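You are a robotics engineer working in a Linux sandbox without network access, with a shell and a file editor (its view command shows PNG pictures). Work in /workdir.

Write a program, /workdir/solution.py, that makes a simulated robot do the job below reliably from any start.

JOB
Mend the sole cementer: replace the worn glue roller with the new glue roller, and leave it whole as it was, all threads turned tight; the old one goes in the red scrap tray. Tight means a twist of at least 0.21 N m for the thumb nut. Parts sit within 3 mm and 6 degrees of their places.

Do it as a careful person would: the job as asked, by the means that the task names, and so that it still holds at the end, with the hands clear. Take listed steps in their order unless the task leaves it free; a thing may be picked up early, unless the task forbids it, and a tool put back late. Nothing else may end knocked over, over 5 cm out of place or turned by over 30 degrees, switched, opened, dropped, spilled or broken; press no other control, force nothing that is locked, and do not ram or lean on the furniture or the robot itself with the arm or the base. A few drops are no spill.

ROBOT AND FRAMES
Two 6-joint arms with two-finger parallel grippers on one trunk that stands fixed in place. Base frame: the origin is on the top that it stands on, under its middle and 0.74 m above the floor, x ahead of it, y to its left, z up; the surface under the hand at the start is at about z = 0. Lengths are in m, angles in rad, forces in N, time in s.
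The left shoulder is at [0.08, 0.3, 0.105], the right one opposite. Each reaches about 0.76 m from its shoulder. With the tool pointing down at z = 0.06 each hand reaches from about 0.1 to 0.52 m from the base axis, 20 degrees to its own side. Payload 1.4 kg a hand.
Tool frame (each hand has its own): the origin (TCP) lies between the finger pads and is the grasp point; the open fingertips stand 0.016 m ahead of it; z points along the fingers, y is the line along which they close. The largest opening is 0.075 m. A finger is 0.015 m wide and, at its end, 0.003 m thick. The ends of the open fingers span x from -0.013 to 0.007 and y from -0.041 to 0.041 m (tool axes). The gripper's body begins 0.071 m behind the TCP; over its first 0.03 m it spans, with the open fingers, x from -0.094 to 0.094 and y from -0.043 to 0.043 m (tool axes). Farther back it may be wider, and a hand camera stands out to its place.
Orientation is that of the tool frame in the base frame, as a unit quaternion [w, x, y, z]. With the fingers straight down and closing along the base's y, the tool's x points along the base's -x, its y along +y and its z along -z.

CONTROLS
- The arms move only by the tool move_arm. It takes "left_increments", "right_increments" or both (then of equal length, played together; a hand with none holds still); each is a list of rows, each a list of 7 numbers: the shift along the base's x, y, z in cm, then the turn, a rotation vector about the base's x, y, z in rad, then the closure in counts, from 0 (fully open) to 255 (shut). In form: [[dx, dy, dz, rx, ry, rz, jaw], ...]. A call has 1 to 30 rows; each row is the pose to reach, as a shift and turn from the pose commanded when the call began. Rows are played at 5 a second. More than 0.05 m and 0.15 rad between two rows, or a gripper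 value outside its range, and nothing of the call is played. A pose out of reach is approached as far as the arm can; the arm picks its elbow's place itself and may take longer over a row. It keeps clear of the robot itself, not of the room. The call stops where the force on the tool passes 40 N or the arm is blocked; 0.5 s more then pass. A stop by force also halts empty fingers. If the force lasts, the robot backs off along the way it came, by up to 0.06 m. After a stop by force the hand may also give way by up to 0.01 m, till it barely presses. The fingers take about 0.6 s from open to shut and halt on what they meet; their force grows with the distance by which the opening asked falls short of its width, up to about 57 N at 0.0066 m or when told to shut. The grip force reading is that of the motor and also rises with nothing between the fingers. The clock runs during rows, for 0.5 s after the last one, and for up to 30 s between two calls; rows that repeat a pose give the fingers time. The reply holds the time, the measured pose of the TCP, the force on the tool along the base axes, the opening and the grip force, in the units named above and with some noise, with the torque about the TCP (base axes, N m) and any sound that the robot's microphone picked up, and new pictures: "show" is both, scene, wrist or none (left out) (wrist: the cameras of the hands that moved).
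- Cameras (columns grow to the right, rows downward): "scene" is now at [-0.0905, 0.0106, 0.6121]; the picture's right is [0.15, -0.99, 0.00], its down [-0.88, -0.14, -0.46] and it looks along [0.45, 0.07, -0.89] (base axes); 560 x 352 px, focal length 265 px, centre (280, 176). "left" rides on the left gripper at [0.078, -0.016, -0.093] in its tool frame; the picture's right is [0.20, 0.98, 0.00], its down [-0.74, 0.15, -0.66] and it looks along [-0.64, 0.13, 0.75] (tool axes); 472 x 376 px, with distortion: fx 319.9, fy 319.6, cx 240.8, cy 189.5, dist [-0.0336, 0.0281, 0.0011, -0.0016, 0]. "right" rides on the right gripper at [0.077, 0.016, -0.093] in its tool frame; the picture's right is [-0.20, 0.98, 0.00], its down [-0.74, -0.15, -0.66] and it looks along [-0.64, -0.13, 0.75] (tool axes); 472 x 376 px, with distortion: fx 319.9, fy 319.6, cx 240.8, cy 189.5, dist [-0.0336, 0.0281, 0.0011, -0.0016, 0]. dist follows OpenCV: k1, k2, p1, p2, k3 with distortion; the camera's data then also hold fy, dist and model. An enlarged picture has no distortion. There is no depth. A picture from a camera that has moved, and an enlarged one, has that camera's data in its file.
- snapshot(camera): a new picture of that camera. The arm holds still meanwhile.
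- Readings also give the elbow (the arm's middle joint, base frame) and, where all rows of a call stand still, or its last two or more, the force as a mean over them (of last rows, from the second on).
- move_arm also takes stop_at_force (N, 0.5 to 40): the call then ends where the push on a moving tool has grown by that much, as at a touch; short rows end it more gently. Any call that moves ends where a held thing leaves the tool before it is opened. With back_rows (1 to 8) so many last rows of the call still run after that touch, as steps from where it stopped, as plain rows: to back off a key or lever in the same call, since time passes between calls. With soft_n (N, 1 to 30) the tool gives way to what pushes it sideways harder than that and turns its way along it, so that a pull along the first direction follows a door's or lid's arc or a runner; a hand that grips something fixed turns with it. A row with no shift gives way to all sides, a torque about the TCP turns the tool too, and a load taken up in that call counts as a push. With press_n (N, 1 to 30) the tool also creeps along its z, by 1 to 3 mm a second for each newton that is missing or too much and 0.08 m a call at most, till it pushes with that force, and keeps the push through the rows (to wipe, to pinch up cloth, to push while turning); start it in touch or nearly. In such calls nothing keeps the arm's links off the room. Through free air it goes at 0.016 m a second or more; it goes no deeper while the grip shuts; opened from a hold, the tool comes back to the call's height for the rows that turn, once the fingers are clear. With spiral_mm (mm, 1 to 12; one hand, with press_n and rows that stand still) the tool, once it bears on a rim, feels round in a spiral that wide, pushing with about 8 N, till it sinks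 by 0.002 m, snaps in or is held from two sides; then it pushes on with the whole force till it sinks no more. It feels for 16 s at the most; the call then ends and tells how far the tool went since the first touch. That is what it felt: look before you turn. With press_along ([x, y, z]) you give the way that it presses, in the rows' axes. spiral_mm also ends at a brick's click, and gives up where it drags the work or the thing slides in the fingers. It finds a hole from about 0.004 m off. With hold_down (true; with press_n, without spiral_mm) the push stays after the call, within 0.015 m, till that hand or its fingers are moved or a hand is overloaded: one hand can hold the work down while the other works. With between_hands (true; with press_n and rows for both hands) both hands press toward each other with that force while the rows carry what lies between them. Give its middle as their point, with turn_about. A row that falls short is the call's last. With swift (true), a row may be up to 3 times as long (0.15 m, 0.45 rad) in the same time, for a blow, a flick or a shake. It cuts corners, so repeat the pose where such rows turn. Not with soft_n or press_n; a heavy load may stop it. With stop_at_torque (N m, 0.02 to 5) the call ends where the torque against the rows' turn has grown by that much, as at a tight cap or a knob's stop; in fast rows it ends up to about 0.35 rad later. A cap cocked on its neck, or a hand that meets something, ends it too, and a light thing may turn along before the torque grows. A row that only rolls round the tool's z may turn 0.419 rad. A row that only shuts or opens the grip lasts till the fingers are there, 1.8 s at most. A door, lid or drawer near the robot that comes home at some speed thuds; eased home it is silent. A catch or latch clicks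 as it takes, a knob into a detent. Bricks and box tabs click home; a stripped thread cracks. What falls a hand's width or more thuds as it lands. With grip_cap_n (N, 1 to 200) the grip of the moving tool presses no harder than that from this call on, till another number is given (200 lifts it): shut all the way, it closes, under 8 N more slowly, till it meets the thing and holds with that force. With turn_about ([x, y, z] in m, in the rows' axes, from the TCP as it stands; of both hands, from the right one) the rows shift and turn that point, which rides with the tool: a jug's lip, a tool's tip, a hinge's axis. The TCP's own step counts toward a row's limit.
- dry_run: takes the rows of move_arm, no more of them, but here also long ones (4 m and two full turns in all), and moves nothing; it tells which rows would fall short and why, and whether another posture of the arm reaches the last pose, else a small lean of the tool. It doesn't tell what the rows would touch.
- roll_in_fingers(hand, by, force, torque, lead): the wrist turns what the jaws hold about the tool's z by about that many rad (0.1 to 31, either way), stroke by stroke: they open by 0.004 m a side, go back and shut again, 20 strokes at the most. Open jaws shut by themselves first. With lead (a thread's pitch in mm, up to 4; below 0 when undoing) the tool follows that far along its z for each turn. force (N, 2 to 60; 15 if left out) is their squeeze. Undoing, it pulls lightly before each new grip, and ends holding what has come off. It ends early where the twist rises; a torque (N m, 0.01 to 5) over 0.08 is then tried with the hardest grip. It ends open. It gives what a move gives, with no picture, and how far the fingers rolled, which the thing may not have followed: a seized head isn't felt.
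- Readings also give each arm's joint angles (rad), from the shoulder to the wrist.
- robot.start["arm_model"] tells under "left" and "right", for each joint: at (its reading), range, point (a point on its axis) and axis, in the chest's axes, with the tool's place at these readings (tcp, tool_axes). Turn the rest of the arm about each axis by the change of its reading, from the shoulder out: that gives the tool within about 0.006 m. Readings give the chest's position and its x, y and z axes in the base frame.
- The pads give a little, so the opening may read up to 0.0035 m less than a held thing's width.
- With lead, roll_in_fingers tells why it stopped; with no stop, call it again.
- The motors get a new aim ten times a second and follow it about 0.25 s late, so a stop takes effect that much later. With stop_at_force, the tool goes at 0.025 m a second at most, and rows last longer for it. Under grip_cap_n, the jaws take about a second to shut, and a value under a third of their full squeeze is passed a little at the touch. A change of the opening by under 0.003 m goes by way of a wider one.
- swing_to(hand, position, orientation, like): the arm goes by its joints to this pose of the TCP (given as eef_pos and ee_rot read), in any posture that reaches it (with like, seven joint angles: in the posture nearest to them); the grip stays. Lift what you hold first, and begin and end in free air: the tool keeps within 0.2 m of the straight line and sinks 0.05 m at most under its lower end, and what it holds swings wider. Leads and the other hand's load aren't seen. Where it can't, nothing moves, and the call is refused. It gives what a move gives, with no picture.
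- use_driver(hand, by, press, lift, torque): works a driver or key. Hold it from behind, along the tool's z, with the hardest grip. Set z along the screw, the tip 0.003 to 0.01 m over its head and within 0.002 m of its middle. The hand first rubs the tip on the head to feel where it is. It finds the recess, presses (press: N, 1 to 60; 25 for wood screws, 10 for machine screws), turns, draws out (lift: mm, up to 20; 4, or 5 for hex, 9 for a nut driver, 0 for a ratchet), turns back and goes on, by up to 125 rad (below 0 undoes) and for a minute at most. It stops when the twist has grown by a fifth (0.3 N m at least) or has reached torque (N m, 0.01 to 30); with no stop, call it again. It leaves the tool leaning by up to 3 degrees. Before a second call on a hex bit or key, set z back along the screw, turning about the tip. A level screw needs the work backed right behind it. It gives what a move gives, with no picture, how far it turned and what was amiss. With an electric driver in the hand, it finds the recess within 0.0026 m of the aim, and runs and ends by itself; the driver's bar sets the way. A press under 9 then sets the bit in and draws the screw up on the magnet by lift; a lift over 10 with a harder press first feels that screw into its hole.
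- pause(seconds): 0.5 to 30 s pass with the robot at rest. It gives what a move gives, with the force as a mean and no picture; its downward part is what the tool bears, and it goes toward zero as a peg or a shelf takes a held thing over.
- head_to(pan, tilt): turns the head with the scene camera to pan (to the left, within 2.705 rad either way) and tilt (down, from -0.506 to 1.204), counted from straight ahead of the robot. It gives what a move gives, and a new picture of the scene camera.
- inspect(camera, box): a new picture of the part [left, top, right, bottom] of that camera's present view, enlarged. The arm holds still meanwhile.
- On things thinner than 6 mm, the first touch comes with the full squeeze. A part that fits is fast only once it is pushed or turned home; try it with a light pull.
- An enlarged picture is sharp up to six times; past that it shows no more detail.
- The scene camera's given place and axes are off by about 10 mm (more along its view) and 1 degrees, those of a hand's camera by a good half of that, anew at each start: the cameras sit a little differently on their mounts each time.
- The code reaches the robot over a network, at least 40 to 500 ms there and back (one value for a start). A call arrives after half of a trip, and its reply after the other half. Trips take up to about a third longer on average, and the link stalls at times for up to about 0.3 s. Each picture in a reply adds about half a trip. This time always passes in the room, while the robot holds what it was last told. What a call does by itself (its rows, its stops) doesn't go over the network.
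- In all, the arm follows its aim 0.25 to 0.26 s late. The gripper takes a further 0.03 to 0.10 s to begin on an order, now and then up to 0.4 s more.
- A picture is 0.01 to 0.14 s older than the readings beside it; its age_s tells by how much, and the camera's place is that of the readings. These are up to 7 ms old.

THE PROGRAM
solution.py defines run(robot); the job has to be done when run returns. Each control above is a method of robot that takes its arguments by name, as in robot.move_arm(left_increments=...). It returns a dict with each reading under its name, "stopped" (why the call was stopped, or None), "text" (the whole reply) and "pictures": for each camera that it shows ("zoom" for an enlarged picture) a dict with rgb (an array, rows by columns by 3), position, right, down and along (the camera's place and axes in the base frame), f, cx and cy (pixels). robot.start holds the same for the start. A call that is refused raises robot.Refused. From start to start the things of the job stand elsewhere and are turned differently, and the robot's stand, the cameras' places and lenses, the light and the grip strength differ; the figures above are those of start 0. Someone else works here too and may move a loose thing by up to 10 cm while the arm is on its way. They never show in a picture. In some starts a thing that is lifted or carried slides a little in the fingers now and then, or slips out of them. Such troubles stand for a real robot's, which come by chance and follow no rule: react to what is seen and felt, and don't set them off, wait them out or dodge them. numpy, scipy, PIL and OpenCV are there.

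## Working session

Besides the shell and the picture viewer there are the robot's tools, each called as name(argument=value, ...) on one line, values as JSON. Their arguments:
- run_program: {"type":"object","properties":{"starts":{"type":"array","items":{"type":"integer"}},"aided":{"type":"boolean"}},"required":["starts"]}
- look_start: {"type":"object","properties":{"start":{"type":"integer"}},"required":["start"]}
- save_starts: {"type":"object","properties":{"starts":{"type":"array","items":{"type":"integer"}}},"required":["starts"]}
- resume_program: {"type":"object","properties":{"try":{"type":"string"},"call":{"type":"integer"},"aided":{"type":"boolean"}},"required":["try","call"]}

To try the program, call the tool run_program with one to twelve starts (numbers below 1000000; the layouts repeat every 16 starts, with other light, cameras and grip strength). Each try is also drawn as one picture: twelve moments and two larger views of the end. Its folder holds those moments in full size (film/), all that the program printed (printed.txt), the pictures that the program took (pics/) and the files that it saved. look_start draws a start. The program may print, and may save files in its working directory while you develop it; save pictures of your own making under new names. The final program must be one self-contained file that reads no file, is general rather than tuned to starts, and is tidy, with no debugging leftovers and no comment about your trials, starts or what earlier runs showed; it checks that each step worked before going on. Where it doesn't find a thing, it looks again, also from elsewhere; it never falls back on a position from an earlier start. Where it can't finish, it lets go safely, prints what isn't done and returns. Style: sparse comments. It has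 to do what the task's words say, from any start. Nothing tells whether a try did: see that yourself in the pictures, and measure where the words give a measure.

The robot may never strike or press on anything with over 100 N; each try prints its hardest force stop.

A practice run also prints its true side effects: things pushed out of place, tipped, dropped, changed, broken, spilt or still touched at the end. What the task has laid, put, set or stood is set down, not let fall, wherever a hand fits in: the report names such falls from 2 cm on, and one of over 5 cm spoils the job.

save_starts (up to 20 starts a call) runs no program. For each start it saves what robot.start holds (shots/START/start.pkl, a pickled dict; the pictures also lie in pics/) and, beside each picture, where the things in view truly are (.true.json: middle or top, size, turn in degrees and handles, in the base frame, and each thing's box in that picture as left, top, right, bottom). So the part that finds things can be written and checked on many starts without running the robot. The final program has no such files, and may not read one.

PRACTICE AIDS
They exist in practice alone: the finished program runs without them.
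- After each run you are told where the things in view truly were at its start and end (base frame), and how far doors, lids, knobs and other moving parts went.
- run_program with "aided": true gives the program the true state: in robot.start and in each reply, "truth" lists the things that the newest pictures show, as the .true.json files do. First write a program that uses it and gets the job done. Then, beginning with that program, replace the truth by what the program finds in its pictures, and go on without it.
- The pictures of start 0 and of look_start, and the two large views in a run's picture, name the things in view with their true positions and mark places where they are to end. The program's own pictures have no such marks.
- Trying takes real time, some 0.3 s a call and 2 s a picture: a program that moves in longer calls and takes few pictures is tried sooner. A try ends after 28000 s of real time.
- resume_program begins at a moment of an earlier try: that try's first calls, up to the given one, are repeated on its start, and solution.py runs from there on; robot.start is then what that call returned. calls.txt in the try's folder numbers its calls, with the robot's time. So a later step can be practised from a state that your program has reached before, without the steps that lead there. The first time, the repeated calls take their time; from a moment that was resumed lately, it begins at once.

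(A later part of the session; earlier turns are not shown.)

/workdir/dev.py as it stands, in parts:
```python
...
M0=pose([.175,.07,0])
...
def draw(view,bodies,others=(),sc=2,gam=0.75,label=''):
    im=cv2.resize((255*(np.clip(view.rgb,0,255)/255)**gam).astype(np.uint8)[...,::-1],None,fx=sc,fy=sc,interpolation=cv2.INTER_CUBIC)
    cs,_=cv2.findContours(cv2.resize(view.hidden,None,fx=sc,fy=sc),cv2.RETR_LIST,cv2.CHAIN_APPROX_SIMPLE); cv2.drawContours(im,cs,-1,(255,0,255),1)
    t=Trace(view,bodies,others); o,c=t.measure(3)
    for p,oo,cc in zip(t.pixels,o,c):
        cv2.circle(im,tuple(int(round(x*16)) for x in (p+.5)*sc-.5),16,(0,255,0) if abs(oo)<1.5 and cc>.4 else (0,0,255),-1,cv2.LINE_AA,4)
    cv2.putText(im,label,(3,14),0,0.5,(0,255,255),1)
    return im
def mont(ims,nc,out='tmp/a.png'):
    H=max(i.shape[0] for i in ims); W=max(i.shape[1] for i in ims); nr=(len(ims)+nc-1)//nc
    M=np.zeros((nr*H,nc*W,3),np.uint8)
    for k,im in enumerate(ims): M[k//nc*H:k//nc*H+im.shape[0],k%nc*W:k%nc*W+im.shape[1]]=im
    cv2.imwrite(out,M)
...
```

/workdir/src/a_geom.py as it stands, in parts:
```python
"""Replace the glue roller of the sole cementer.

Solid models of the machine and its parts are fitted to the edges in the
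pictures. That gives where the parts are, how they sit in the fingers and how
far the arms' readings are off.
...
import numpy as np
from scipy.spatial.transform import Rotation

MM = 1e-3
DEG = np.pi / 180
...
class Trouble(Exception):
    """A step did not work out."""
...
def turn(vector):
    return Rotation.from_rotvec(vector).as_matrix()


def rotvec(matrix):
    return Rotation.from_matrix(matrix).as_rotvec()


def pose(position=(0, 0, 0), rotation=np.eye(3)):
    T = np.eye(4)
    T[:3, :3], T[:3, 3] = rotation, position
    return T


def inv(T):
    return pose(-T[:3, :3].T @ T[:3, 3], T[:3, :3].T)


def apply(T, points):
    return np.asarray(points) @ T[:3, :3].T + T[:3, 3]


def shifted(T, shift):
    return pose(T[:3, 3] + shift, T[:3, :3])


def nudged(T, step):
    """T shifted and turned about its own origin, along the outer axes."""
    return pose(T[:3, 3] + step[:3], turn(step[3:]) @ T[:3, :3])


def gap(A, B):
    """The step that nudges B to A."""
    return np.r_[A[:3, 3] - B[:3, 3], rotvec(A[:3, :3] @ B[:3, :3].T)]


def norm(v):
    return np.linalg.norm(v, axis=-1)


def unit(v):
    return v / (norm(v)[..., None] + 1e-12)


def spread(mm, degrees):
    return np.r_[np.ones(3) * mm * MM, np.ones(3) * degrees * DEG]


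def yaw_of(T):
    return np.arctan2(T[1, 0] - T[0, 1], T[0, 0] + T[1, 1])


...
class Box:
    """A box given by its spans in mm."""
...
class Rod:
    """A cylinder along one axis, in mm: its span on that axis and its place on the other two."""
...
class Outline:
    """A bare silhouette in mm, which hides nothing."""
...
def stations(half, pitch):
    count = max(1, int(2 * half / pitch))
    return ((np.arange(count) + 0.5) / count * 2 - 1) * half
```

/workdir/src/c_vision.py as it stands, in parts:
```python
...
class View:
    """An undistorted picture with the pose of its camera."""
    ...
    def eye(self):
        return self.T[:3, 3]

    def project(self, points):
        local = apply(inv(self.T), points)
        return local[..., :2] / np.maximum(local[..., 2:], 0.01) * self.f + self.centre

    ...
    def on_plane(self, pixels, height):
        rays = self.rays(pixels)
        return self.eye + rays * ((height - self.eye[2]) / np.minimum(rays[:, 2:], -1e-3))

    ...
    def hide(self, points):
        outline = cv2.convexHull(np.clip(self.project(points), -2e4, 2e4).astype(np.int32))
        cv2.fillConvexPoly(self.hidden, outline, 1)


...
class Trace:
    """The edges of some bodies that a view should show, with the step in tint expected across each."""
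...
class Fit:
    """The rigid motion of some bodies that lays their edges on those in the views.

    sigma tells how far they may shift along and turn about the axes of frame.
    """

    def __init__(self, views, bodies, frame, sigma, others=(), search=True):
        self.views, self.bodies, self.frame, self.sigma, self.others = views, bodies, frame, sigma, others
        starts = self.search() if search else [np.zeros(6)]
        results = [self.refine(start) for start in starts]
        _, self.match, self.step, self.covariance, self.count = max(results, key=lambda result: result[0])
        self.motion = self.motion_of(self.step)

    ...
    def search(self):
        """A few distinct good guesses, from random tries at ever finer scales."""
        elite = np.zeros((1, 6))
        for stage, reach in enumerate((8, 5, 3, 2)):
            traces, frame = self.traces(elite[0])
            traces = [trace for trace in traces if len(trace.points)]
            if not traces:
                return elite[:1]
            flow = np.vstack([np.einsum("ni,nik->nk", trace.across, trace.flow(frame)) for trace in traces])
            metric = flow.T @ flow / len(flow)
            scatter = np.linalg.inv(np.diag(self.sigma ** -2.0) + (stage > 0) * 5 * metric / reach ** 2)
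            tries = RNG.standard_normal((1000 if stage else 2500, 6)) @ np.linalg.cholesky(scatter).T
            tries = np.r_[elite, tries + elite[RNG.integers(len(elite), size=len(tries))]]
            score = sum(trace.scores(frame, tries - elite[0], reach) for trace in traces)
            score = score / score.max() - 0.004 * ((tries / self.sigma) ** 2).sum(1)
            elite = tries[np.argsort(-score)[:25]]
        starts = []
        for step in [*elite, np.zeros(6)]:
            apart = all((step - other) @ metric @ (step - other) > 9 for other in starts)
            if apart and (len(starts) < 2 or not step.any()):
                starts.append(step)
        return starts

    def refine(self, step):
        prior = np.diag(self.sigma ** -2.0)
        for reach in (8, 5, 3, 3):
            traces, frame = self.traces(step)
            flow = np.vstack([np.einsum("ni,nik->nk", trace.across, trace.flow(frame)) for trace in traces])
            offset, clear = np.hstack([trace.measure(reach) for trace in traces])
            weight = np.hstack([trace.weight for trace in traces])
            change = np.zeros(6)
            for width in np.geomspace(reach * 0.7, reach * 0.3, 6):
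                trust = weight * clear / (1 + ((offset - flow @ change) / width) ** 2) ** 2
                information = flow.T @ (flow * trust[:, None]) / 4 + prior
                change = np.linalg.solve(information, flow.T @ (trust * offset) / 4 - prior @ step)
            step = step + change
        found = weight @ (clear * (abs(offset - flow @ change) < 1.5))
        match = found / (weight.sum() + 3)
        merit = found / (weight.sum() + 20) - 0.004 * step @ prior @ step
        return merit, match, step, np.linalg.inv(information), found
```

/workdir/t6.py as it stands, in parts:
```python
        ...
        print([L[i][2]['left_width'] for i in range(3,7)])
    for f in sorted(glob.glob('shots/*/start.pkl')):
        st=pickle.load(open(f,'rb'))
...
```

View /workdir/tmp/a.png

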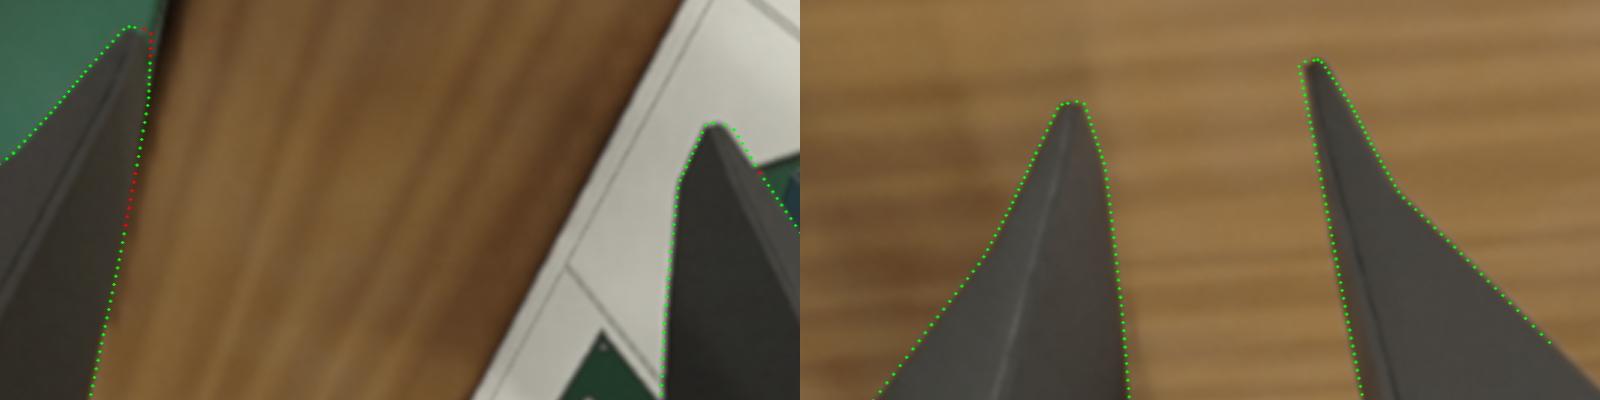

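```bash
cd /workdir
cat > src/b_model.py <<'E'

# ---------------------------------------------------------------- the things, in mm

COLOURS = dict(wood=(140, 98, 58), green=(62, 112, 82), plate=(190, 187, 182), black=(38, 37, 36),
               steel=(135, 130, 125), brass=(130, 85, 12), blue=(58, 92, 118), orange=(225, 95, 28),
               worn=(105, 78, 40), beech=(165, 120, 70), red=(180, 28, 22))
SIDES = (1, -1)

# The machine's origin is on the table under the rollers' middle; y runs along them to the motor.
FRAME = [Box("green", (-60, 135), (-105, 145), (0, 12), bevel=2.5),
         Box("plate", (-57, -39), (-50, 50), (12, 12.3)),
         Box("blue", (15.5, 56), (89, 136), (12, 58.7), bevel=3),
         Rod("blue", 0, (56, 111), 20, (113.3, 36.3)),
         Box("steel", (-34, 34), (-58, 58), (12, 25), bevel=3, traced=False),
         *[Rod("steel", 2, (12, 14.5), 4.6, (x, y)) for x in (-48.8, 124) for y in (-93.7, 133.8)],
         *[Box("green", (i * 11.7, i * 36), (j * 60, j * 72), (12, 118)) for i in SIDES for j in SIDES],
         *[Box("green", (-11.7, 11.7), (j * 60, j * 72), (12, 44)) for j in SIDES],
         *[Rod("steel", 2, (118, 138), 3, (24 * j, 66 * j)) for j in SIDES]]
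PLATE = [Box("plate", (-36, 36), (-82, 82), (-14, -6)), Box("black", (-7, 7), (-25, 25), (-8, 14), bevel=3)]
NUT = [Rod("black", 2, (-3, 7.5), 14.8), Rod("black", 2, (-7.5, -3), 8, traced=False)]
BLOCK = [Box("brass", (-1.5, 1.5), (18.5, 31), (-30, 30)),
         Box("brass", (-1.5, 1.5), (-6, 18.5), (-30, -20)),
         Box("brass", (-26, 26), (-31, -25), (-30, -14)),
         Box("brass", (-18, 18), (-11, -6), (-30, -14), traced=False),
         Box("brass", (-11, 11), (-25, -11), (-30, -10), traced=False)]
PRESSURE_ROLLER = [Rod("steel", 1, (-50, 50), 16, traced=False), Rod("steel", 1, (-79, 79), 11, traced=False)]
TRAY = [Box("red", (-52, 52), (-107, 107), (0, 4), traced=False),
        *[Box("red", (i * 52, i * 55), (-110, 110), (0, 35), bevel=1) for i in SIDES],
        *[Box("red", (-55, 55), (j * 107, j * 110), (0, 35), bevel=1) for j in SIDES]]


def glue_roller(colour):
    return [Rod(colour, 1, (-50, 50), 22), Rod("steel", 1, (-59, 59), 11), Rod("steel", 1, (-75, 75), 7.5),
            Rod("brass", 1, (75, 83), 10.5)]


# A finger's silhouette as the hand camera sees it, in tool axes with y from the pad outward.
FINGER = np.array([(-52.8, 2.0, -37), (-34.3, 1.0, -15), (-20.8, 0.2, 1), (-12.4, -0.1, 9), (-5.5, -0.4, 15),
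                   (5.6, -0.7, 14.7), (5.6, 1.0, 14.7), (6.5, 2.0, 13), (5.0, 4.7, 5), (5.0, 6.3, -5),
                   (5.4, 7.8, -13), (5.2, 11.4, -21), (5.2, 17.2, -35)])


def fingers(width, points=FINGER):
    return [(points + [0, width / 2 / MM, 0]) * [1, side, 1] for side in SIDES]

E
python3 - <<'E'
s=open('/workdir/src/c_vision.py').read()
s=s.replace('''    sigma tells how far they may shift along and turn about the axes of frame.
''','''    doubt (spreads or a covariance) tells how far they may shift along and turn about the axes of frame.
''').replace('''frame, sigma, others=(), search=True):
        self.views, self.bodies, self.frame, self.sigma, self.others = views, bodies, frame, sigma, others
''','''frame, doubt, others=(), search=True):
        self.views, self.bodies, self.frame, self.others = views, bodies, frame, others
        self.prior = np.linalg.inv(doubt if doubt.ndim == 2 else np.diag(doubt ** 2))
''').replace("np.diag(self.sigma ** -2.0) + (stage","self.prior + (stage").replace("((tries / self.sigma) ** 2).sum(1)","(tries @ self.prior * tries).sum(1)").replace("        prior = np.diag(self.sigma ** -2.0)\n","        prior = self.prior\n")
open('/workdir/src/c_vision.py','w').write(s)
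E
cat > src/d_arm.py <<'E'

# ---------------------------------------------------------------- arms

class Link:
    """The robot's controls, with the newest readings."""

    def __init__(self, robot):
        self.robot = robot
        self.readings = dict(robot.start)

    def call(self, name, **arguments):
        try:
            reply = getattr(self.robot, name)(**arguments)
        except self.robot.Refused as refusal:
            raise Trouble(f"{name} was refused: {refusal}") from refusal
        self.readings.update(reply)
        return reply


def hand_down(heading, lean):
    """Tool axes with the camera facing along heading and the fingers leaning that way too."""
    return turn(Z * heading) @ turn(-Y * lean) @ np.diag([-1.0, 1.0, -1.0])


class Arm:
    """One arm, driven in world poses by way of what its camera has shown about its readings."""

    STICTION = np.array([0.25, 0.6, 0.55, 0.4, 0.3, 0.3]) * DEG
    OPEN = 0.075

    def __init__(self, link, name):
        self.link, self.name, self.side = link, name, 1 if name == "left" else -1
        model = link.readings["arm_model"][name]
        used = norm(np.array(model["axis"])) > 0.5
        self.axes, self.points, self.zero, self.limits = (np.array(model[key], float)[used]
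                                                          for key in ("axis", "point", "at", "range"))
        self.chest = pose(link.readings["chest position"])
        self.shoulder = apply(self.chest, self.points[0])
        self.flange = pose(model["tcp"], turn(rotvec(np.array(model["tool_axes"]).T)))
        self.q = self.solve(self.read_pose(), self.zero)
        self.lead = np.zeros(6)
        self.play = np.zeros(6)
        self.travel = np.zeros(6)
        self.opening = self.OPEN
        self.sightings = []
        self.mount = None
        self.load = None

    def reading(self, key):
        return np.array(self.link.readings[f"{self.name}_{key}"], float)

    def read_pose(self):
        return pose(self.reading("eef_pos"), Rotation.from_quat(np.roll(self.reading("ee_rot"), -1)).as_matrix())

    @property
    def width(self):
        return float(self.reading("width"))

    @property
    def T(self):
        return nudged(self.forward(self.q)[0], self.error(self.q))

    def forward(self, q):
        T, axes, points = self.chest, [], []
        for axis, point, R in zip(unit(self.axes), self.points, turn(unit(self.axes) * (q - self.zero)[:, None])):
            axes.append(T[:3, :3] @ axis)
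            points.append(apply(T, point))
            T = T @ pose(point - R @ point, R)
        T = T @ self.flange
        return T, np.c_[np.cross(axes, T[:3, 3] - points), axes].T

    def solve(self, T, q):
        for _ in range(30):
            here, J = self.forward(q)
            step = np.linalg.solve(J.T @ J + 1e-5 * np.eye(6), J.T @ gap(T, here))
            q = q + step / max(1, 2 * abs(step).max())
            if abs(step).max() < 1e-4:
                break
        return q

    def joints_for(self, T, q=None):
        q = self.solve(T, self.q if q is None else q)
        return self.solve(nudged(T, -self.error(q)), q)

    def reaches(self, T, margin=0.04):
        q = self.joints_for(T, self.zero)
        inside = (q > self.limits[:, 0] + margin) & (q < self.limits[:, 1] - margin)
        return inside.all() and norm(gap(T, nudged(self.forward(q)[0], self.error(q)))) < 0.01

    # The error of the readings is a Gaussian process: fixed offsets of the joints, the base and the
    # camera, a part that drifts with posture, the gears' play, and a part that any motion renews.

    def state(self, q):
        T, J = self.forward(q)
        base = np.c_[np.r_[X, 0, 0, 0] * 0.01, np.r_[Y, 0, 0, 0] * 0.01, np.r_[Z, 0, 0, 0] * 0.001]
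        tool = np.kron(np.eye(2), T[:3, :3]) * spread(0.7, 0.4)
        fixed = np.c_[J * 2.2 * DEG, J * self.play * 0.2 * DEG, base, tool]
        return q, self.travel + abs(q - self.q), J, fixed

    @staticmethod
    def kernel(these, those):
        (qa, ta, Ja, Fa), (qb, tb, Jb, Fb) = (map(np.array, zip(*states)) for states in (these, those))
        drift = (0.35 * DEG) ** 2 * np.exp(-0.5 * (((qa[:, None] - qb) * [1, 4, 3, 3, 2, 0.7]) ** 2).sum(-1))
        fresh = (0.15 * DEG) ** 2 * np.exp(-abs(ta[:, None] - tb) / (3 * DEG))
        blocks = np.einsum("aij,abj,bkj->aibk", Ja, drift[..., None] + fresh, Jb)
        return blocks.reshape(6 * len(qa), -1) + np.vstack(Fa) @ np.vstack(Fb).T

    def error(self, q):
        if not self.sightings:
            return np.zeros(6)
        return self.kernel([self.state(q)], self.states) @ self.weights

    def doubt(self):
        now = [self.state(self.q)]
        if not self.sightings:
            return self.kernel(now, now)
        cross = self.kernel(now, self.states)
        return self.kernel(now, now) - cross @ self.inverse @ cross.T

    def learn(self, T, covariance):
        noise = covariance + np.diag(spread(0.15, 0.06) ** 2)
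        self.sightings.append((self.state(self.q), gap(T, self.forward(self.q)[0]), noise))
        del self.sightings[8:-40]
        self.states, errors, noises = zip(*self.sightings)
        self.inverse = np.linalg.inv(self.kernel(self.states, self.states) + block_diag(*noises))
        self.weights = self.inverse @ np.concatenate(errors)

    def follow(self, path, opening=None, touch=False, **options):
        """Play world poses as rows. Each joint is led by as much as its friction holds it back."""
        if opening is not None:
            self.opening = opening
        jaw = float(np.clip(255 * (1 - self.opening / self.OPEN), 0, 255))
        aim = self.forward(self.q + self.lead)[0]
        q, lead, steps = self.q, self.lead, [np.zeros(6)]
        for T in path:
            if T is not None:
                goal = self.joints_for(T, q)
                q, lead = goal, np.clip(lead + 4 * (goal - q), -self.STICTION, self.STICTION)
            before, after = nudged(aim, steps[-1]), self.forward(q + lead)[0]
            steps += [gap(T, aim) for T in between(before, after, 0.048, 0.145)]
        rows = [[*map(float, step * [100, 100, 100, 1, 1, 1]), jaw] for step in steps[1:]]
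        reply = self.link.call("move_arm", **{f"{self.name}_increments": rows}, **options)
        self.update(None if reply["stopped"] or "out of reach" in reply["text"] else q + lead, touch)
        return reply

    def update(self, aim=None, touch=False):
        q = self.solve(self.read_pose(), self.q if aim is None else aim)
        self.travel = self.travel + abs(q - self.q)
        self.play = np.clip(self.play + (q - self.q) / (0.25 * DEG), -1, 1)
        self.q = q
        self.lead = np.zeros(6) if aim is None else aim - q
        if not touch:
            self.lead = np.clip(self.lead, -self.STICTION, self.STICTION)

    def move(self, *goals, pace=0.03, **options):
        path = [self.T]
        for goal in goals:
            path += between(path[-1], goal, pace, 0.12)
        for first in range(1, len(path), 24):
            reply = self.follow(path[first:first + 24], **options)
            if reply["stopped"]:
                break
        return reply

    def settle(self, goal, points=((0, 0, 0),), within=0.6 * MM, tries=6, touch=False):
        """Creep until these points of the tool are at their places."""
        for _ in range(tries):
            if norm((apply(goal, points) - apply(self.T, points)) * [1, 1, 0.6]).max() < within:
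                break
            self.follow([goal], touch=touch)

    def grip(self, opening, force=200, touch=True):
        return self.follow([None] * 2, opening, touch, grip_cap_n=force)


def between(A, B, pace, swing):
    step = gap(B, A)
    count = int(max(norm(step[:3]) / pace, norm(step[3:]) / swing)) + 1
    return [nudged(A, step * k / count) for k in range(1, count + 1)]

E
sed -i 's/^from scipy.spatial.transform import Rotation/from scipy.linalg import block_diag\nfrom scipy.spatial.transform import Rotation/' src/a_geom.py
cat > src/e_world.py <<'E'

# ---------------------------------------------------------------- the bench

class Part:
    """A thing on the bench. seat is its pose in the machine's frame, held its pose in a tool's."""

    def __init__(self, name, shape, seat=None):
        self.name, self.shape, self.seat = name, shape, seat
        self.T = self.held = None
        self.corners = np.vstack([solid.corners() for solid in shape])

    def resting(self, T, floor=0.0):
        return shifted(T, Z * (floor - apply(T, self.corners)[:, 2].min()))


def colour_mask(view, colour):
    r, g, b = np.moveaxis(view.rgb + 5, -1, 0)
    grey = (r < 1.4 * b) & (g < 1.12 * r) & (b < 1.3 * r)
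    level = np.median(r)
    return dict(green=(g > 1.25 * r) & (g > 1.1 * b), red=(r > 2.4 * g) & (g < 1.5 * b),
                orange=(r > 1.85 * g) & (g > 1.7 * b), brass=(g > 2.6 * b) & (r < 2.2 * g),
                black=grey & (r < 0.6 * level), plate=grey & (r > 0.8 * level), steel=grey,
                worn=(g > 2 * b) & (r < 1.35 * g))[colour].astype(np.uint8)


class Bench:
    """What is known of the things on the bench, and the ways to look at them."""

    def __init__(self, robot):
        self.link = Link(robot)
        self.left, self.right = self.arms = [Arm(self.link, name) for name in ("left", "right")]
        self.frame = Part("sole cementer", FRAME)
        self.nuts = [Part("thumb nut", NUT, pose((0.024 * j, 0.066 * j, 0.1335))) for j in SIDES]
        self.plate = Part("bridge plate", PLATE, pose((0, 0, 0.132)))
        self.pressure = Part("pressure roller", PRESSURE_ROLLER, pose((0, 0, 0.098)))
        self.blocks = [Part("gap block", BLOCK, pose((0, 0.084 * j, 0.094), np.diag([j, j, 1]))) for j in SIDES]
        self.worn = Part("worn glue roller", glue_roller("worn"), pose((0, 0, 0.052)))
        self.new = Part("new glue roller", glue_roller("orange"), self.worn.seat)
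        self.tray = Part("scrap tray", TRAY)
        self.stack = [self.worn, *self.blocks, self.pressure, self.plate, *self.nuts]
        self.parts = [self.frame, *self.stack, self.new, self.tray]
        self.head_error = np.eye(4)

    def bodies(self, without=()):
        for arm in self.arms:
            if arm.load:
                arm.load.T = arm.T @ arm.load.held
        return [(part.shape, part.T) for part in self.parts if part.T is not None and part not in without]

    def home(self, part):
        return self.frame.T @ part.seat

    def machine(self):
        """The frame and the parts that sit in it."""
        return [self.frame] + [part for part in self.parts if part.seat is not None and part.T is not None
                               and np.allclose(part.T, self.home(part))]

    def overview(self, view=None):
        view = view or View(self.link.call("snapshot", camera="scene")["pictures"]["scene"])
        view.T = view.read @ self.head_error
        self.wide = view
        return view

    def face(self, point):
        way = point - self.wide.eye
        pan, tilt = np.arctan2(way[1], way[0]), min(np.arctan2(-way[2], norm(way[:2])), 1.2)
        return self.overview(View(self.link.call("head_to", pan=float(pan), tilt=float(tilt))["pictures"]["scene"]))

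    def enlarge(self, camera, wide, points, margin=1.15):
        pixels = wide.project(points)
        half = wide.size / 2 * np.clip((np.ptp(pixels, axis=0) * margin / wide.size).max(), 1 / 6, 1)
        middle = np.clip((pixels.min(0) + pixels.max(0)) / 2, half, wide.size - half)
        box = [int(round(edge)) for edge in (*(middle - half), *(middle + half))]
        view = View(self.link.call("inspect", camera=camera, box=box)["pictures"]["zoom"])
        view.T = view.read @ inv(wide.read) @ wide.T
        return view

    def closeup(self, points, margin=1.15):
        return self.enlarge("scene", self.wide, points, margin)

    def find(self, view, bodies, colour, others=(), near=None):
        """Search a view for bodies that lie about the origin; give the best match and their pose."""
        corners = np.vstack([apply(T, solid.corners()) for shape, T in bodies for solid in shape[:1]][:1])
        mask = cv2.morphologyEx(colour_mask(view, colour) & (1 - view.hidden), cv2.MORPH_CLOSE, np.ones((5, 5)))
        _, _, stats, centres = cv2.connectedComponentsWithStats(mask)
        spots = view.on_plane(centres, corners[:, 2].mean())
        full = np.prod(np.ptp(corners, axis=0)[:2]) * (view.f / norm(spots - view.eye)) ** 2
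        odd = abs(np.log((stats[:, 4] + 1) / full))
        likely = (odd < 2.5) & (abs(spots[:, 0] - 0.27) < 0.3) & (abs(spots[:, 1]) < 0.65)
        if near is not None:
            likely &= norm((spots - near)[:, :2]) < 0.2
        guesses = []
        span = 0.3 * np.ptp(corners, axis=0).max()
        shifts = np.array([(x, y, 0, 0, 0, 0) for x in stations(span, span / 11) for y in stations(span, span / 11)])
        for spot in spots[likely][np.argsort(odd[likely])[:5]]:
            for yaw in np.arange(0, 360, 10) * DEG:
                T = pose((spot - turn(Z * yaw) @ corners.mean(0)) * [1, 1, 0], turn(Z * yaw))
                trace = Trace(view, [(shape, T @ lie) for shape, lie in bodies], others)
                if len(trace.points) > 5:
                    scores = trace.scores(np.eye(4), shifts, 2) / (min(len(trace.points), 260) + 10)
                    guesses.append((scores.max(), nudged(T, shifts[scores.argmax()])))
        results = [(0, None)]
        for _, T in sorted(guesses, key=lambda guess: -guess[0])[:4]:
            fit = Fit([view], [(shape, T @ lie) for shape, lie in bodies], T, spread([6, 6, 5], [1, 1, 5]), others)
            results.append((fit.match, fit.motion @ T))
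        return max(results, key=lambda result: result[0])

    def survey(self, part, bodies, colour):
        """Find a thing with the head camera, turning the head if need be."""
        for point in (None, (0.25, 0, 0), (0.25, 0.3, 0), (0.25, -0.3, 0)):
            view = self.overview() if point is None else self.face(np.array(point))
            match, T = self.find(view, bodies, colour, self.bodies([part]))
            note("survey", part.name, match, T, view, [(shape, T @ lie) for shape, lie in bodies] if T is not None else None)
            if match > 0.4:
                return T
        raise Trouble(f"the {part.name} is nowhere to be seen")

    def locate_machine(self):
        """Find the machine and make its foot the world's level."""
        whole = [(FRAME, np.eye(4))] + [(part.shape, part.seat) for part in self.stack]
        T = self.survey(self.frame, whole, "green")
        self.face(apply(T, (0.03, 0, 0.03)) * [1, 0.5, 1])
        view = self.closeup(apply(T, self.frame.corners))
        fit = Fit([view], [(shape, T @ seat) for shape, seat in whole], T, spread(8, 1.5))
        if fit.match < 0.45:
            raise Trouble("the sole cementer does not look as expected")
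        T = fit.motion @ T
        self.frame.T = pose(view.on_plane(view.project(T[:3, 3]), 0)[0], turn(Z * yaw_of(T)))
        self.head_error = inv(view.read) @ self.frame.T @ inv(T) @ view.T
        self.overview(self.wide)
        for part in self.stack:
            part.T = self.home(part)
        note("machine", "", fit.match, self.frame.T)

    def hand_view(self, arm, reply=None):
        reply = reply or self.link.call("snapshot", camera=arm.name)
        return self.masked(arm, View(reply["pictures"][arm.name]))

    @staticmethod
    def masked(arm, view):
        view.T = arm.mount
        root = np.array([(-75, 2, -62), (6, 0, -62), (6, 45, -62), (6, 0, -13), (6, 8, -13), (-33, 0, -13)])
        for points in fingers(arm.width, FINGER[1:11]) + fingers(arm.width, root):
            view.hide(points * MM)
        view.hide([(x, y, -0.064) for x in (-0.1, 0) for y in (-0.1, 0.1)])
        view.hidden = cv2.dilate(view.hidden, np.ones((9, 9)))
        view.T = arm.T @ arm.mount
        return view

    def calibrate_mount(self, arm):
        """Tell from the fingers' silhouettes how the camera sits on the hand."""
        views = [View(self.link.call("snapshot", camera=arm.name)["pictures"][arm.name])]
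        views[0].T = stated = inv(arm.read_pose()) @ views[0].read
        shape = [Outline("black", points) for points in fingers(arm.width)]
        fit = Fit(views, [(shape, np.eye(4))], stated, spread([3.5, 3.5, 7], 0.4))
        arm.mount = inv(fit.motion) @ stated
        note("mount", arm.name, fit.match, fit.motion)
        return fit.match > 0.65

    def sight(self, arm, reply=None):
        """Take a picture with the hand camera and correct the arm's pose by the machine in it."""
        view = self.hand_view(arm, reply)
        machine = self.machine()
        bodies, others, T = [(part.shape, part.T) for part in machine], self.bodies(machine), arm.T
        view.match = 0
        for width in (1.3, 2, 3):
            fit = Fit([view], bodies, pose(T[:3, 3]), width ** 2 * (arm.doubt() + np.diag(spread(1, 0.3) ** 2)), others)
            if fit.match > 0.5 and fit.count > 40:
                arm.learn(inv(fit.motion) @ T, fit.covariance)
                view.T, view.match = inv(fit.motion) @ view.T, fit.match
                break
        note("sight", f"{arm.name} n={fit.count:.0f} w={width} sd={np.sqrt(np.diag(fit.covariance))[:3].max()/MM:.1f}", fit.match, pose(-fit.step[:3], turn(-fit.step[3:])), view, bodies, others)
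        return view

E
cat > devfoot.py <<'E'

# ---- dev
import pickle, re, time, traceback, copy
np.set_printoptions(precision=1, suppress=True, linewidth=200)
LOG = []; NOTES = []; LINES = []; TRUTH = {}
def say(*a):
    LINES.append(f"[{len(LOG)}] " + " ".join(str(x) for x in a))
def mmdeg(s): return np.r_[s[:3] / MM, s[3:] / DEG]
def note(kind, name, match, T=None, view=None, bodies=None, others=()):
    say(f"#{len(NOTES)}" if view is not None and bodies else "", kind, name, "%.2f" % match, mmdeg(gap(T, np.eye(4))) if T is not None else "")
    if view is not None and bodies:
        pack = lambda bs: [([(type(s).__name__, s.__dict__) for s in sh], T) for sh, T in bs]
        NOTES.append(dict(kind=kind, name=name, match=match, call=view.call, cam=view.cam, T=view.T.copy(), hidden=cv2.imencode('.png', view.hidden)[1], bodies=pack(bodies), others=pack(others)))
_vi = View.__init__
def _vinit(self, p):
    _vi(self, p); self.call, self.cam = p.get('call'), p.get('cam')
View.__init__ = _vinit
def truth(name):
    return [(np.round(np.array(t['centre']) * 1e3).astype(int).tolist(), t['yaw'], t['tilt']) for t in TRUTH.get('last', []) if t['name'] == name and 'centre' in t]
class Spy:
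    def __init__(s, r): s.r = r; s.start = r.start; s.Refused = r.Refused
    def __getattr__(s, name):
        def f(**k):
            r = getattr(s.r, name)(**k)
            for c, p in r.get('pictures', {}).items(): p['call'], p['cam'] = len(LOG), c
            q = dict(r); q['pictures'] = {c: {**p, 'rgb': cv2.imencode('.jpg', np.ascontiguousarray(p['rgb'][..., ::-1]), [1, 97, cv2.IMWRITE_JPEG_SAMPLING_FACTOR, cv2.IMWRITE_JPEG_SAMPLING_FACTOR_444])[1]} for c, p in r.get('pictures', {}).items()}
            LOG.append((name, k, q))
            if r.get('truth') and r.get('pictures'): TRUTH['last'] = r['truth']
            ex = [l for l in r['text'].split('\n') if not re.match(r'(left_|right_|chest|time|head|left joints allow|right joints allow|taken|[\d.]+ times|.*mean over)', l)]
            if ex or r['stopped']: say('   >>', name, r['stopped'], ex)
            return r
        return f
_run = globals().get('trial') or run
def run(robot):
    t0 = time.time(); c0 = time.process_time()
    try: _run(Spy(robot))
    except Exception: say(traceback.format_exc()); print('CRASH')
    finally:
        say('real %.0f cpu %.0f' % (time.time() - t0, time.process_time() - c0))
        open('log.txt', 'w').write('\n'.join(LINES) + '\n')
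        pickle.dump(dict(start={k: v for k, v in robot.start.items() if k != 'pictures'}, log=LOG, notes=NOTES), open('log.pkl', 'wb'))
E
cat > build.sh <<'E'
#!/bin/bash
cd /workdir; cat src/*.py $1 devfoot.py > solution.py; python3 -m py_compile solution.py
E
chmod +x build.sh
cat >> dev.py <<'E'
def note(*a,**k): pass
def say(*a): print(*a)
def loadrun(d):
    d=glob.glob(f'/workdir/runs/{d}')[-1]; return pickle.load(open(d+'/log.pkl','rb'))
def getview(R,call,cam=None):
    ps=R['log'][call][2]['pictures']; p=dict(ps[cam] if cam else list(ps.values())[0]); p['rgb']=cv2.imdecode(p['rgb'],1)[...,::-1]; return View(p)
def unpack(bs):
    out=[]
    for sh,T in bs:
        S=[]
        for n,d in sh: o=object.__new__(globals()[n]); o.__dict__.update(d); S.append(o)
        out.append((S,T))
    return out
def getnote(R,i):
    n=R['notes'][i]; v=getview(R,n['call'],n['cam']); v.T=n['T']; v.hidden=cv2.imdecode(n['hidden'],0); return v,unpack(n['bodies']),unpack(n['others'])
E
cat > show.py <<'E'
# show.py RUNGLOB ncols scale items...   item: N (note overlay), rN (note raw), cN (call picture raw)
from dev import *
R=loadrun(sys.argv[1]); nc=int(sys.argv[2]); sc=float(sys.argv[3]); ims=[]
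for a in sys.argv[4:]:
    if '_' in a: R=loadrun(a); continue
    if a[0] in 'rc':
        v=getnote(R,int(a[1:]))[0] if a[0]=='r' else getview(R,int(a[1:])-1)
        p=R['log'][v.call if hasattr(v,'call') else (R['notes'][int(a[1:])]['call'] if a[0]=='r' else int(a[1:])-1)][2]['pictures']; im=cv2.imdecode(list(p.values())[0]['rgb'],1)
        im=cv2.resize((255*(im/255)**.75).astype(np.uint8),None,fx=sc,fy=sc,interpolation=cv2.INTER_CUBIC); cv2.putText(im,a,(3,14),0,.5,(0,255,255),1); ims.append(im)
    else: n=R['notes'][int(a)]; ims.append(draw(*getnote(R,int(a)),sc=sc,label=f"{a} {n['kind']} {n['match']:.2f}"))
mont(ims,nc)
E
cat > t7.py <<'E'
from dev import *
class Rb:
    Refused=Exception
for f in sorted(glob.glob('shots/*/start.pkl'))[::4]:
    st=pickle.load(open(f,'rb')); r=Rb(); r.start=st; b=Bench(r); v=View(st['pictures']['scene'])
    whole=[(FRAME,np.eye(4))]+[(p.shape,p.seat) for p in b.stack]; t0=time.time()
    m,T=b.find(v,whole,'green'); t1=time.time()
    m2,T2=b.find(v,[(b.new.shape,pose([0,0,.03],turn(X*7*DEG)))],'orange')
    print(f,'%.2f'%m,mmdeg(gap(T,M0)),'%.1fs'%(t1-t0),'%.2f'%m2,mmdeg(gap(T2,pose([.269,-.21,0]))) if T2 is not None else None)
E
python3 t7.py
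```

```text
shots/0/start.pkl 0.83 [ 9.2  -2.89  5.72  0.51 -0.19 -0.46] 3.9s 0.56 [ 11.62 -10.14  -0.29   0.01  -0.18 179.61]
shots/1001/start.pkl 0.84 [-9.45  5.29  1.58  0.42  0.66  0.35] 4.0s 0.66 [-7.67  7.51 -0.19 -0.15 -0.01  1.66]
shots/1005/start.pkl 0.81 [ 3.8  17.58  1.97  0.8  -0.47 -0.12] 4.0s 0.69 [  3.73  14.2   -0.18   0.06   0.05 173.3 ]
shots/1009/start.pkl 0.83 [-1.05 -7.2  -2.07  0.1   0.15  0.24] 3.8s 0.60 [-2.17 -3.76  1.54 -0.13  0.03  0.12]
shots/1013/start.pkl 0.81 [-9.22 -1.55  4.73  0.46  0.5   0.15] 2.6s 0.56 [ -4.95  -5.62  -0.15   0.02  -0.01 171.45]
shots/1017/start.pkl 0.84 [ 8.06 19.72  1.74  1.23 -0.04 -0.41] 4.1s 0.63 [ 6.69 19.4  -0.47  0.06 -0.03  5.36]
shots/1021/start.pkl 0.80 [ 8.78  2.84 -0.33  0.39 -0.06  0.09] 3.0s 0.58 [ 9.52  5.18  1.36 -0.11  0.03  1.23]
shots/1025/start.pkl 0.80 [ 5.78  5.54  3.76  0.45 -0.47 -0.54] 3.1s 0.57 [   6.12    0.93    0.01   -0.06    0.14 -179.73]
shots/1029/start.pkl 0.85 [-2.33  9.16  6.72  0.46 -0.3   0.1 ] 5.5s 0.65 [   2.78    2.96   -0.79   -0.02    0.23 -179.81]
shots/1033/start.pkl 0.78 [-5.24 15.86 -8.01  0.66  0.04  0.43] 4.4s 0.62 [-7.8  24.8   0.04 -0.07  0.01  0.01]
shots/1037/start.pkl 0.75 [11.05 -2.04 -2.43 -0.12 -0.17 -0.37] 5.2s 0.58 [10.3   0.38  1.36 -0.11  0.05 -0.67]
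shots/1041/start.pkl 0.83 [13.05 10.65 -6.07  0.01 -0.47  0.08] 3.9s 0.62 [10.15 15.12  0.12 -0.04  0.01  6.8 ]
shots/1045/start.pkl 0.84 [ -6.53 -11.74   1.38   0.16  -0.63  -0.66] 5.0s 0.61 [-11.27 -12.03   0.5   -0.09   0.     1.16]
shots/1049/start.pkl 0.84 [  6.61 -23.93   9.53  -0.7   -0.12   0.71] 4.2s 0.71 [ 22.34 -33.77  -0.4    0.01  -0.12 179.2 ]
shots/1053/start.pkl 0.79 [ 9.87 11.08  2.98  0.88 -0.19 -0.58] 3.8s 0.62 [ 9.96 10.97  0.48 -0.1   0.01 -0.18]
shots/1057/start.pkl 0.84 [-8.83 -0.12  4.42 -0.1  -0.04 -0.37] 4.1s 0.59 [  -5.06   -6.43   -0.39   -0.02    0.17 -179.72]
shots/12/start.pkl 0.85 [-16.19  11.14   1.19   0.76   0.67  -0.22] 4.3s 0.65 [-18.06  12.43  -0.81  -0.    -0.03   6.96]
shots/2/start.pkl 0.81 [-10.17  15.44   8.35   0.6   -0.33   0.24] 3.8s 0.66 [ -2.29   5.03  -0.38   0.03   0.04 172.18]
shots/6/start.pkl 0.82 [-21.48  -3.64   6.36  -0.07   0.3    1.25] 4.3s 0.71 [-11.28  -8.95   0.25   0.06   0.04 171.54]
```

```bash
cd /workdir; cat > exp.py <<'E'
def trial(robot):
    b=Bench(robot); b.locate_machine(); M=b.frame.T
    for a in b.arms: b.calibrate_mount(a)
    a=b.left
    def H(p,h,l): return M@pose(np.array(p)*MM,hand_down(h*DEG,l*DEG))
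    a.move(H((100,220,200),-20,15),H((0,100,205),-90,20)); b.sight(a)
    for g in (H((-35,70,195),-30,12),H((45,95,190),-120,18)): a.move(g); b.sight(a)
    nut=b.nuts[0]; N=b.home(nut)
    def G(h,z): 
        R=hand_down(h*DEG,6*DEG); return pose(N[:3,3]+Z*(z+1.0)*MM-R@[0,0,.011],R)
    def err(g): return mmdeg(gap(a.T,g))
    a.move(G(-90,22),opening=.042); b.sight(a)
    z=0; h0,h1=-130,40
    a.move(G(h0,16)); b.sight(a)
    for k in range(5):
        a.move(G(h0,z)); say('e0',err(G(h0,z))); n=len(LOG); a.settle(G(h0,z),[(0,0,.011)]); say('e1',len(LOG)-n,err(G(h0,z)))
        if k==0: b.sight(a)
        a.grip(0,20); say('gripped',a.width,a.reading('gripper_force'),err(G(h0,z)))
        for h in ((h0+10,h0+25,h0+90,h1) if k<2 else (h1,)):
            a.move(G(h,z),touch=True); say('turned',h,a.width,err(G(h,z)),a.reading('contact_force'),a.reading('ft_torque')*100)
        b.sight(a); say(truth('thumb nut'))
        a.grip(.04); z+=0.5
    r=b.link.call('roll_in_fingers',hand='left',by=-12,lead=-1.0); a.update(); say(err(G(h1,z)),a.width); b.sight(a); say(truth('thumb nut'))
    r=b.link.call('roll_in_fingers',hand='left',by=-12,lead=-1.0); a.update(); say(err(G(h1,z)),a.width); b.sight(a); say(truth('thumb nut'))
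E
./build.sh exp.py
```

```text
(no output)
```

run_program(starts=[6], aided=true)

```text
start 6: the program ran to its end; ended at 250 s after 87 calls; force stops 0; side effects: none; picture: runs/010_start6/film.png
truly, at the start (base frame, m): new glue roller middle [0.269, -0.206, 0.03], turned -90.0 degrees; bridge plate middle [0.175, 0.07, 0.132], turned -90.0 degrees; gap block middle [0.175, -0.014, 0.094], turned -90.0 degrees; gap block middle [0.175, 0.154, 0.094], turned 90.0 degrees; thumb nut middle [0.151, 0.004, 0.134], turned -90.0 degrees; thumb nut middle [0.199, 0.136, 0.134], turned -90.0 degrees; worn glue roller middle [0.175, 0.074, 0.052], turned -90.0 degrees; red scrap tray top [0.281, 0.352, 0.004], turned -88.0 degrees; scrap tray middle [0.281, 0.352, 0.018], turned -88.0 degrees; leaflet middle [0.499, 0.072, 0.133], turned -86.0 degrees; heel block middle [-0.05, 0.29, 0.032], turned 179.0 degrees
truly, at the end (base frame, m): new glue roller middle [0.269, -0.206, 0.03], turned -90.0 degrees; bridge plate middle [0.175, 0.07, 0.132], turned -90.0 degrees; gap block middle [0.175, -0.014, 0.094], turned -90.0 degrees; gap block middle [0.175, 0.154, 0.094], turned 90.0 degrees; thumb nut middle [0.151, 0.004, 0.134], turned -90.0 degrees; thumb nut middle [0.199, 0.136, 0.137], turned 64.0 degrees; worn glue roller middle [0.175, 0.074, 0.052], turned -90.0 degrees; red scrap tray top [0.281, 0.352, 0.004], turned -88.0 degrees; scrap tray middle [0.281, 0.352, 0.018], turned -88.0 degrees; leaflet middle [0.499, 0.072, 0.133], turned -86.0 degrees; heel block middle [-0.05, 0.29, 0.032], turned 179.0 degrees
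```

```bash
cd /workdir; d=$(ls -d runs/* | tail -1); echo $d; cat $d/log.txt
```

```text
runs/010_start6
[1] #0 survey sole cementer 0.82 [153.2  67.2   6.6   0.2   0.3   1.3]
[3]  machine  0.84 [156.1  66.6   0.    0.    0.    1. ]
[4]  mount left 0.83 [ 0.1 -3.6  8.  -0.1  0.1 -0. ]
[5]  mount right 0.90 [ 3.4  1.1 -6.5  0.2  0.1 -0.1]
[7] #1 sight left n=274 w=1.3 sd=0.5 0.80 [-11.6  10.6  -4.4   4.1   0.3  -1.6]
[9] #2 sight left n=322 w=1.3 sd=0.4 0.73 [ 0.  -0.5  0.4  0.5 -0.  -0.2]
[11] #3 sight left n=283 w=1.3 sd=0.5 0.74 [ 0.5 -1.1  0.8  0.1 -0.1 -0.2]
[13] #4 sight left n=221 w=1.3 sd=0.4 0.79 [2.4 0.8 1.4 0.  0.4 0.1]
[15] #5 sight left n=276 w=1.3 sd=0.3 0.77 [ 2.  -0.1 -0.5  0.3  0.2  0.1]
[16] e0 [-1.6  1.3 -1.4 -0.2 -0.   0.1]
[22] e1 6 [ 0.3 -0.6 -1.3 -0.3 -0.1  0.1]
[23] #6 sight left n=284 w=1.3 sd=0.3 0.76 [-0.1 -0.8  0.1 -0.   0.1 -0.3]
[24] gripped 0.0291 16.1 [-0.8 -0.4 -1.4 -0.2 -0.1 -0. ]
[25] turned -120 0.0291 [-0.5 -0.8 -1.6  0.1 -0.2 -0.6] [-4.1  3.6 -4.3] [-17. -15.  -1.]
[26] turned -105 0.0291 [-0.3 -1.  -1.5  0.2 -0.   0.1] [-2.9  2.8 -1.1] [ -9. -13.  -7.]
[27] turned -40 0.0291 [ 0.2 -0.5 -1.5  0.4  0.  -0.2] [-0.4  1.  -0.6] [-6. -1. -4.]
[28] turned 40 0.0288 [-0.4  1.3 -1.4  0.7  0.1 -0.2] [ 0.9  0.7 -0.3] [-25. -12. -10.]
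[29] #7 sight left n=163 w=1.3 sd=0.4 0.77 [ 1.3 -0.5  0.2 -0.3 -0.   0.1]
[29] [([151, 4, 134], -90.0, 0), ([199, 136, 134], 77.0, 0)]
[32] e0 [-1.2  0.2 -1.3 -0.2 -0.1  0.3]
[38] e1 6 [-1.2  0.3 -1.9  0.1  0.1 -0.1]
[39] gripped 0.028 15.9 [-0.8  0.  -1.7 -0.1  0.  -0.3]
[40] turned -120 0.0277 [-0.8 -0.1 -1.9  0.2  0.1 -0.5] [-1.2  1.3  0.4] [12.  7. -2.]
[41] turned -105 0.0277 [-0.5 -0.2 -1.9 -0.1  0.  -0.5] [-3.3  0.5  0.7] [  0. -13.  -8.]
[42] turned -40 0.0274 [-0.2  0.2 -1.5  0.1 -0.3 -0.9] [ 0.2  0.4 -0.4] [-16.  17. -10.]
[43] turned 40 0.0274 [-0.3  0.3 -1.2  0.4 -0.5 -0.3] [ 1.3 -2.5  2. ] [ 0.  2. -8.]
[44] #8 sight left n=153 w=1.3 sd=0.4 0.73 [ 0.1 -0.3  0.  -0.1 -0.  -0.1]
[44] [([151, 4, 134], -90.0, 0), ([199, 136, 135], -118.0, 0)]
[47] e0 [-1.8  0.5 -1.4 -0.2 -0.2 -0.1]
[52] e1 5 [-0.2 -0.2 -0.7 -0.1  0.   0.1]
[53] gripped 0.0283 16.2 [-0.3 -0.2 -0.5 -0.2 -0.2 -0.1]
[55] turned 40 0.028 [ 0.4  0.6 -0.5  0.7 -0.5 -0.5] [ 1.3 -1.3  1.3] [-13. -17.  -9.]
[56] #9 sight left n=152 w=1.3 sd=0.4 0.73 [-0.  -0.3  0.  -0.  -0.1 -0.1]
[56] [([151, 4, 134], -90.0, 0), ([199, 136, 135], 55.0, 0)]
[59] e0 [-1.1 -0.9 -0.3 -0.2 -0.3  0. ]
[65] e1 6 [-1.1  0.3 -1.9 -0.   0.1 -0. ]
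[66] gripped 0.0291 15.9 [-0.7  0.6 -3.3  0.2 -0.   0.1]
[68] turned 40 0.0291 [-0.2 -0.2 -2.4  0.5  0.3 -0.6] [ 2.6 -0.9  0.7] [-15.  -6.  -9.]
[69] #10 sight left n=152 w=1.3 sd=0.4 0.74 [ 0.2  0.3 -0.1 -0.  -0.1 -0.1]
[69] [([151, 4, 134], -90.0, 0), ([199, 136, 136], -135.0, 0)]
[72] e0 [-0.9  0.8 -1.5 -0.1 -0.3 -0.4]
[78] e1 6 [-0.7  0.2 -1.2 -0.1 -0.1  0.2]
[79] gripped 0.0291 17.2 [-0.5  0.  -2.1  0.2  0.2  0.1]
[81] turned 40 0.0291 [ 0.3  0.2 -1.2  0.2 -0.6 -0.4] [ 1.  -2.9  1.8] [11.  1. -8.]
[82] #11 sight left n=155 w=1.3 sd=0.4 0.74 [ 0.1  0.4 -0.1  0.  -0.   0. ]
[82] [([151, 4, 134], -90.0, 0), ([199, 136, 136], 33.0, 0)]
[84]    >> roll_in_fingers None ['fingers rolled: -0.314', 'strokes: 2']
[84] [ 8.9 -8.  -2.1 -3.3 -2.9 22.2] 0.075
[85] #12 sight left n=123 w=1.3 sd=0.4 0.72 [ 1.3 -1.7  1.  -0.3 -0.2  0. ]
[85] [([151, 4, 134], -90.0, 0), ([199, 136, 136], 48.0, 0)]
[86]    >> roll_in_fingers None ['fingers rolled: -0.279', 'strokes: 3']
[86] [ 4.5 -0.3 -1.4 -2.3 -2.4 30.6] 0.075
[87] #13 sight left n=120 w=1.3 sd=0.3 0.65 [-1.6  0.2 -0.4  0.2  0.3 -0.1]
[87] [([151, 4, 134], -90.0, 0), ([199, 136, 137], 64.0, 0)]
[87] real 305 cpu 10
```

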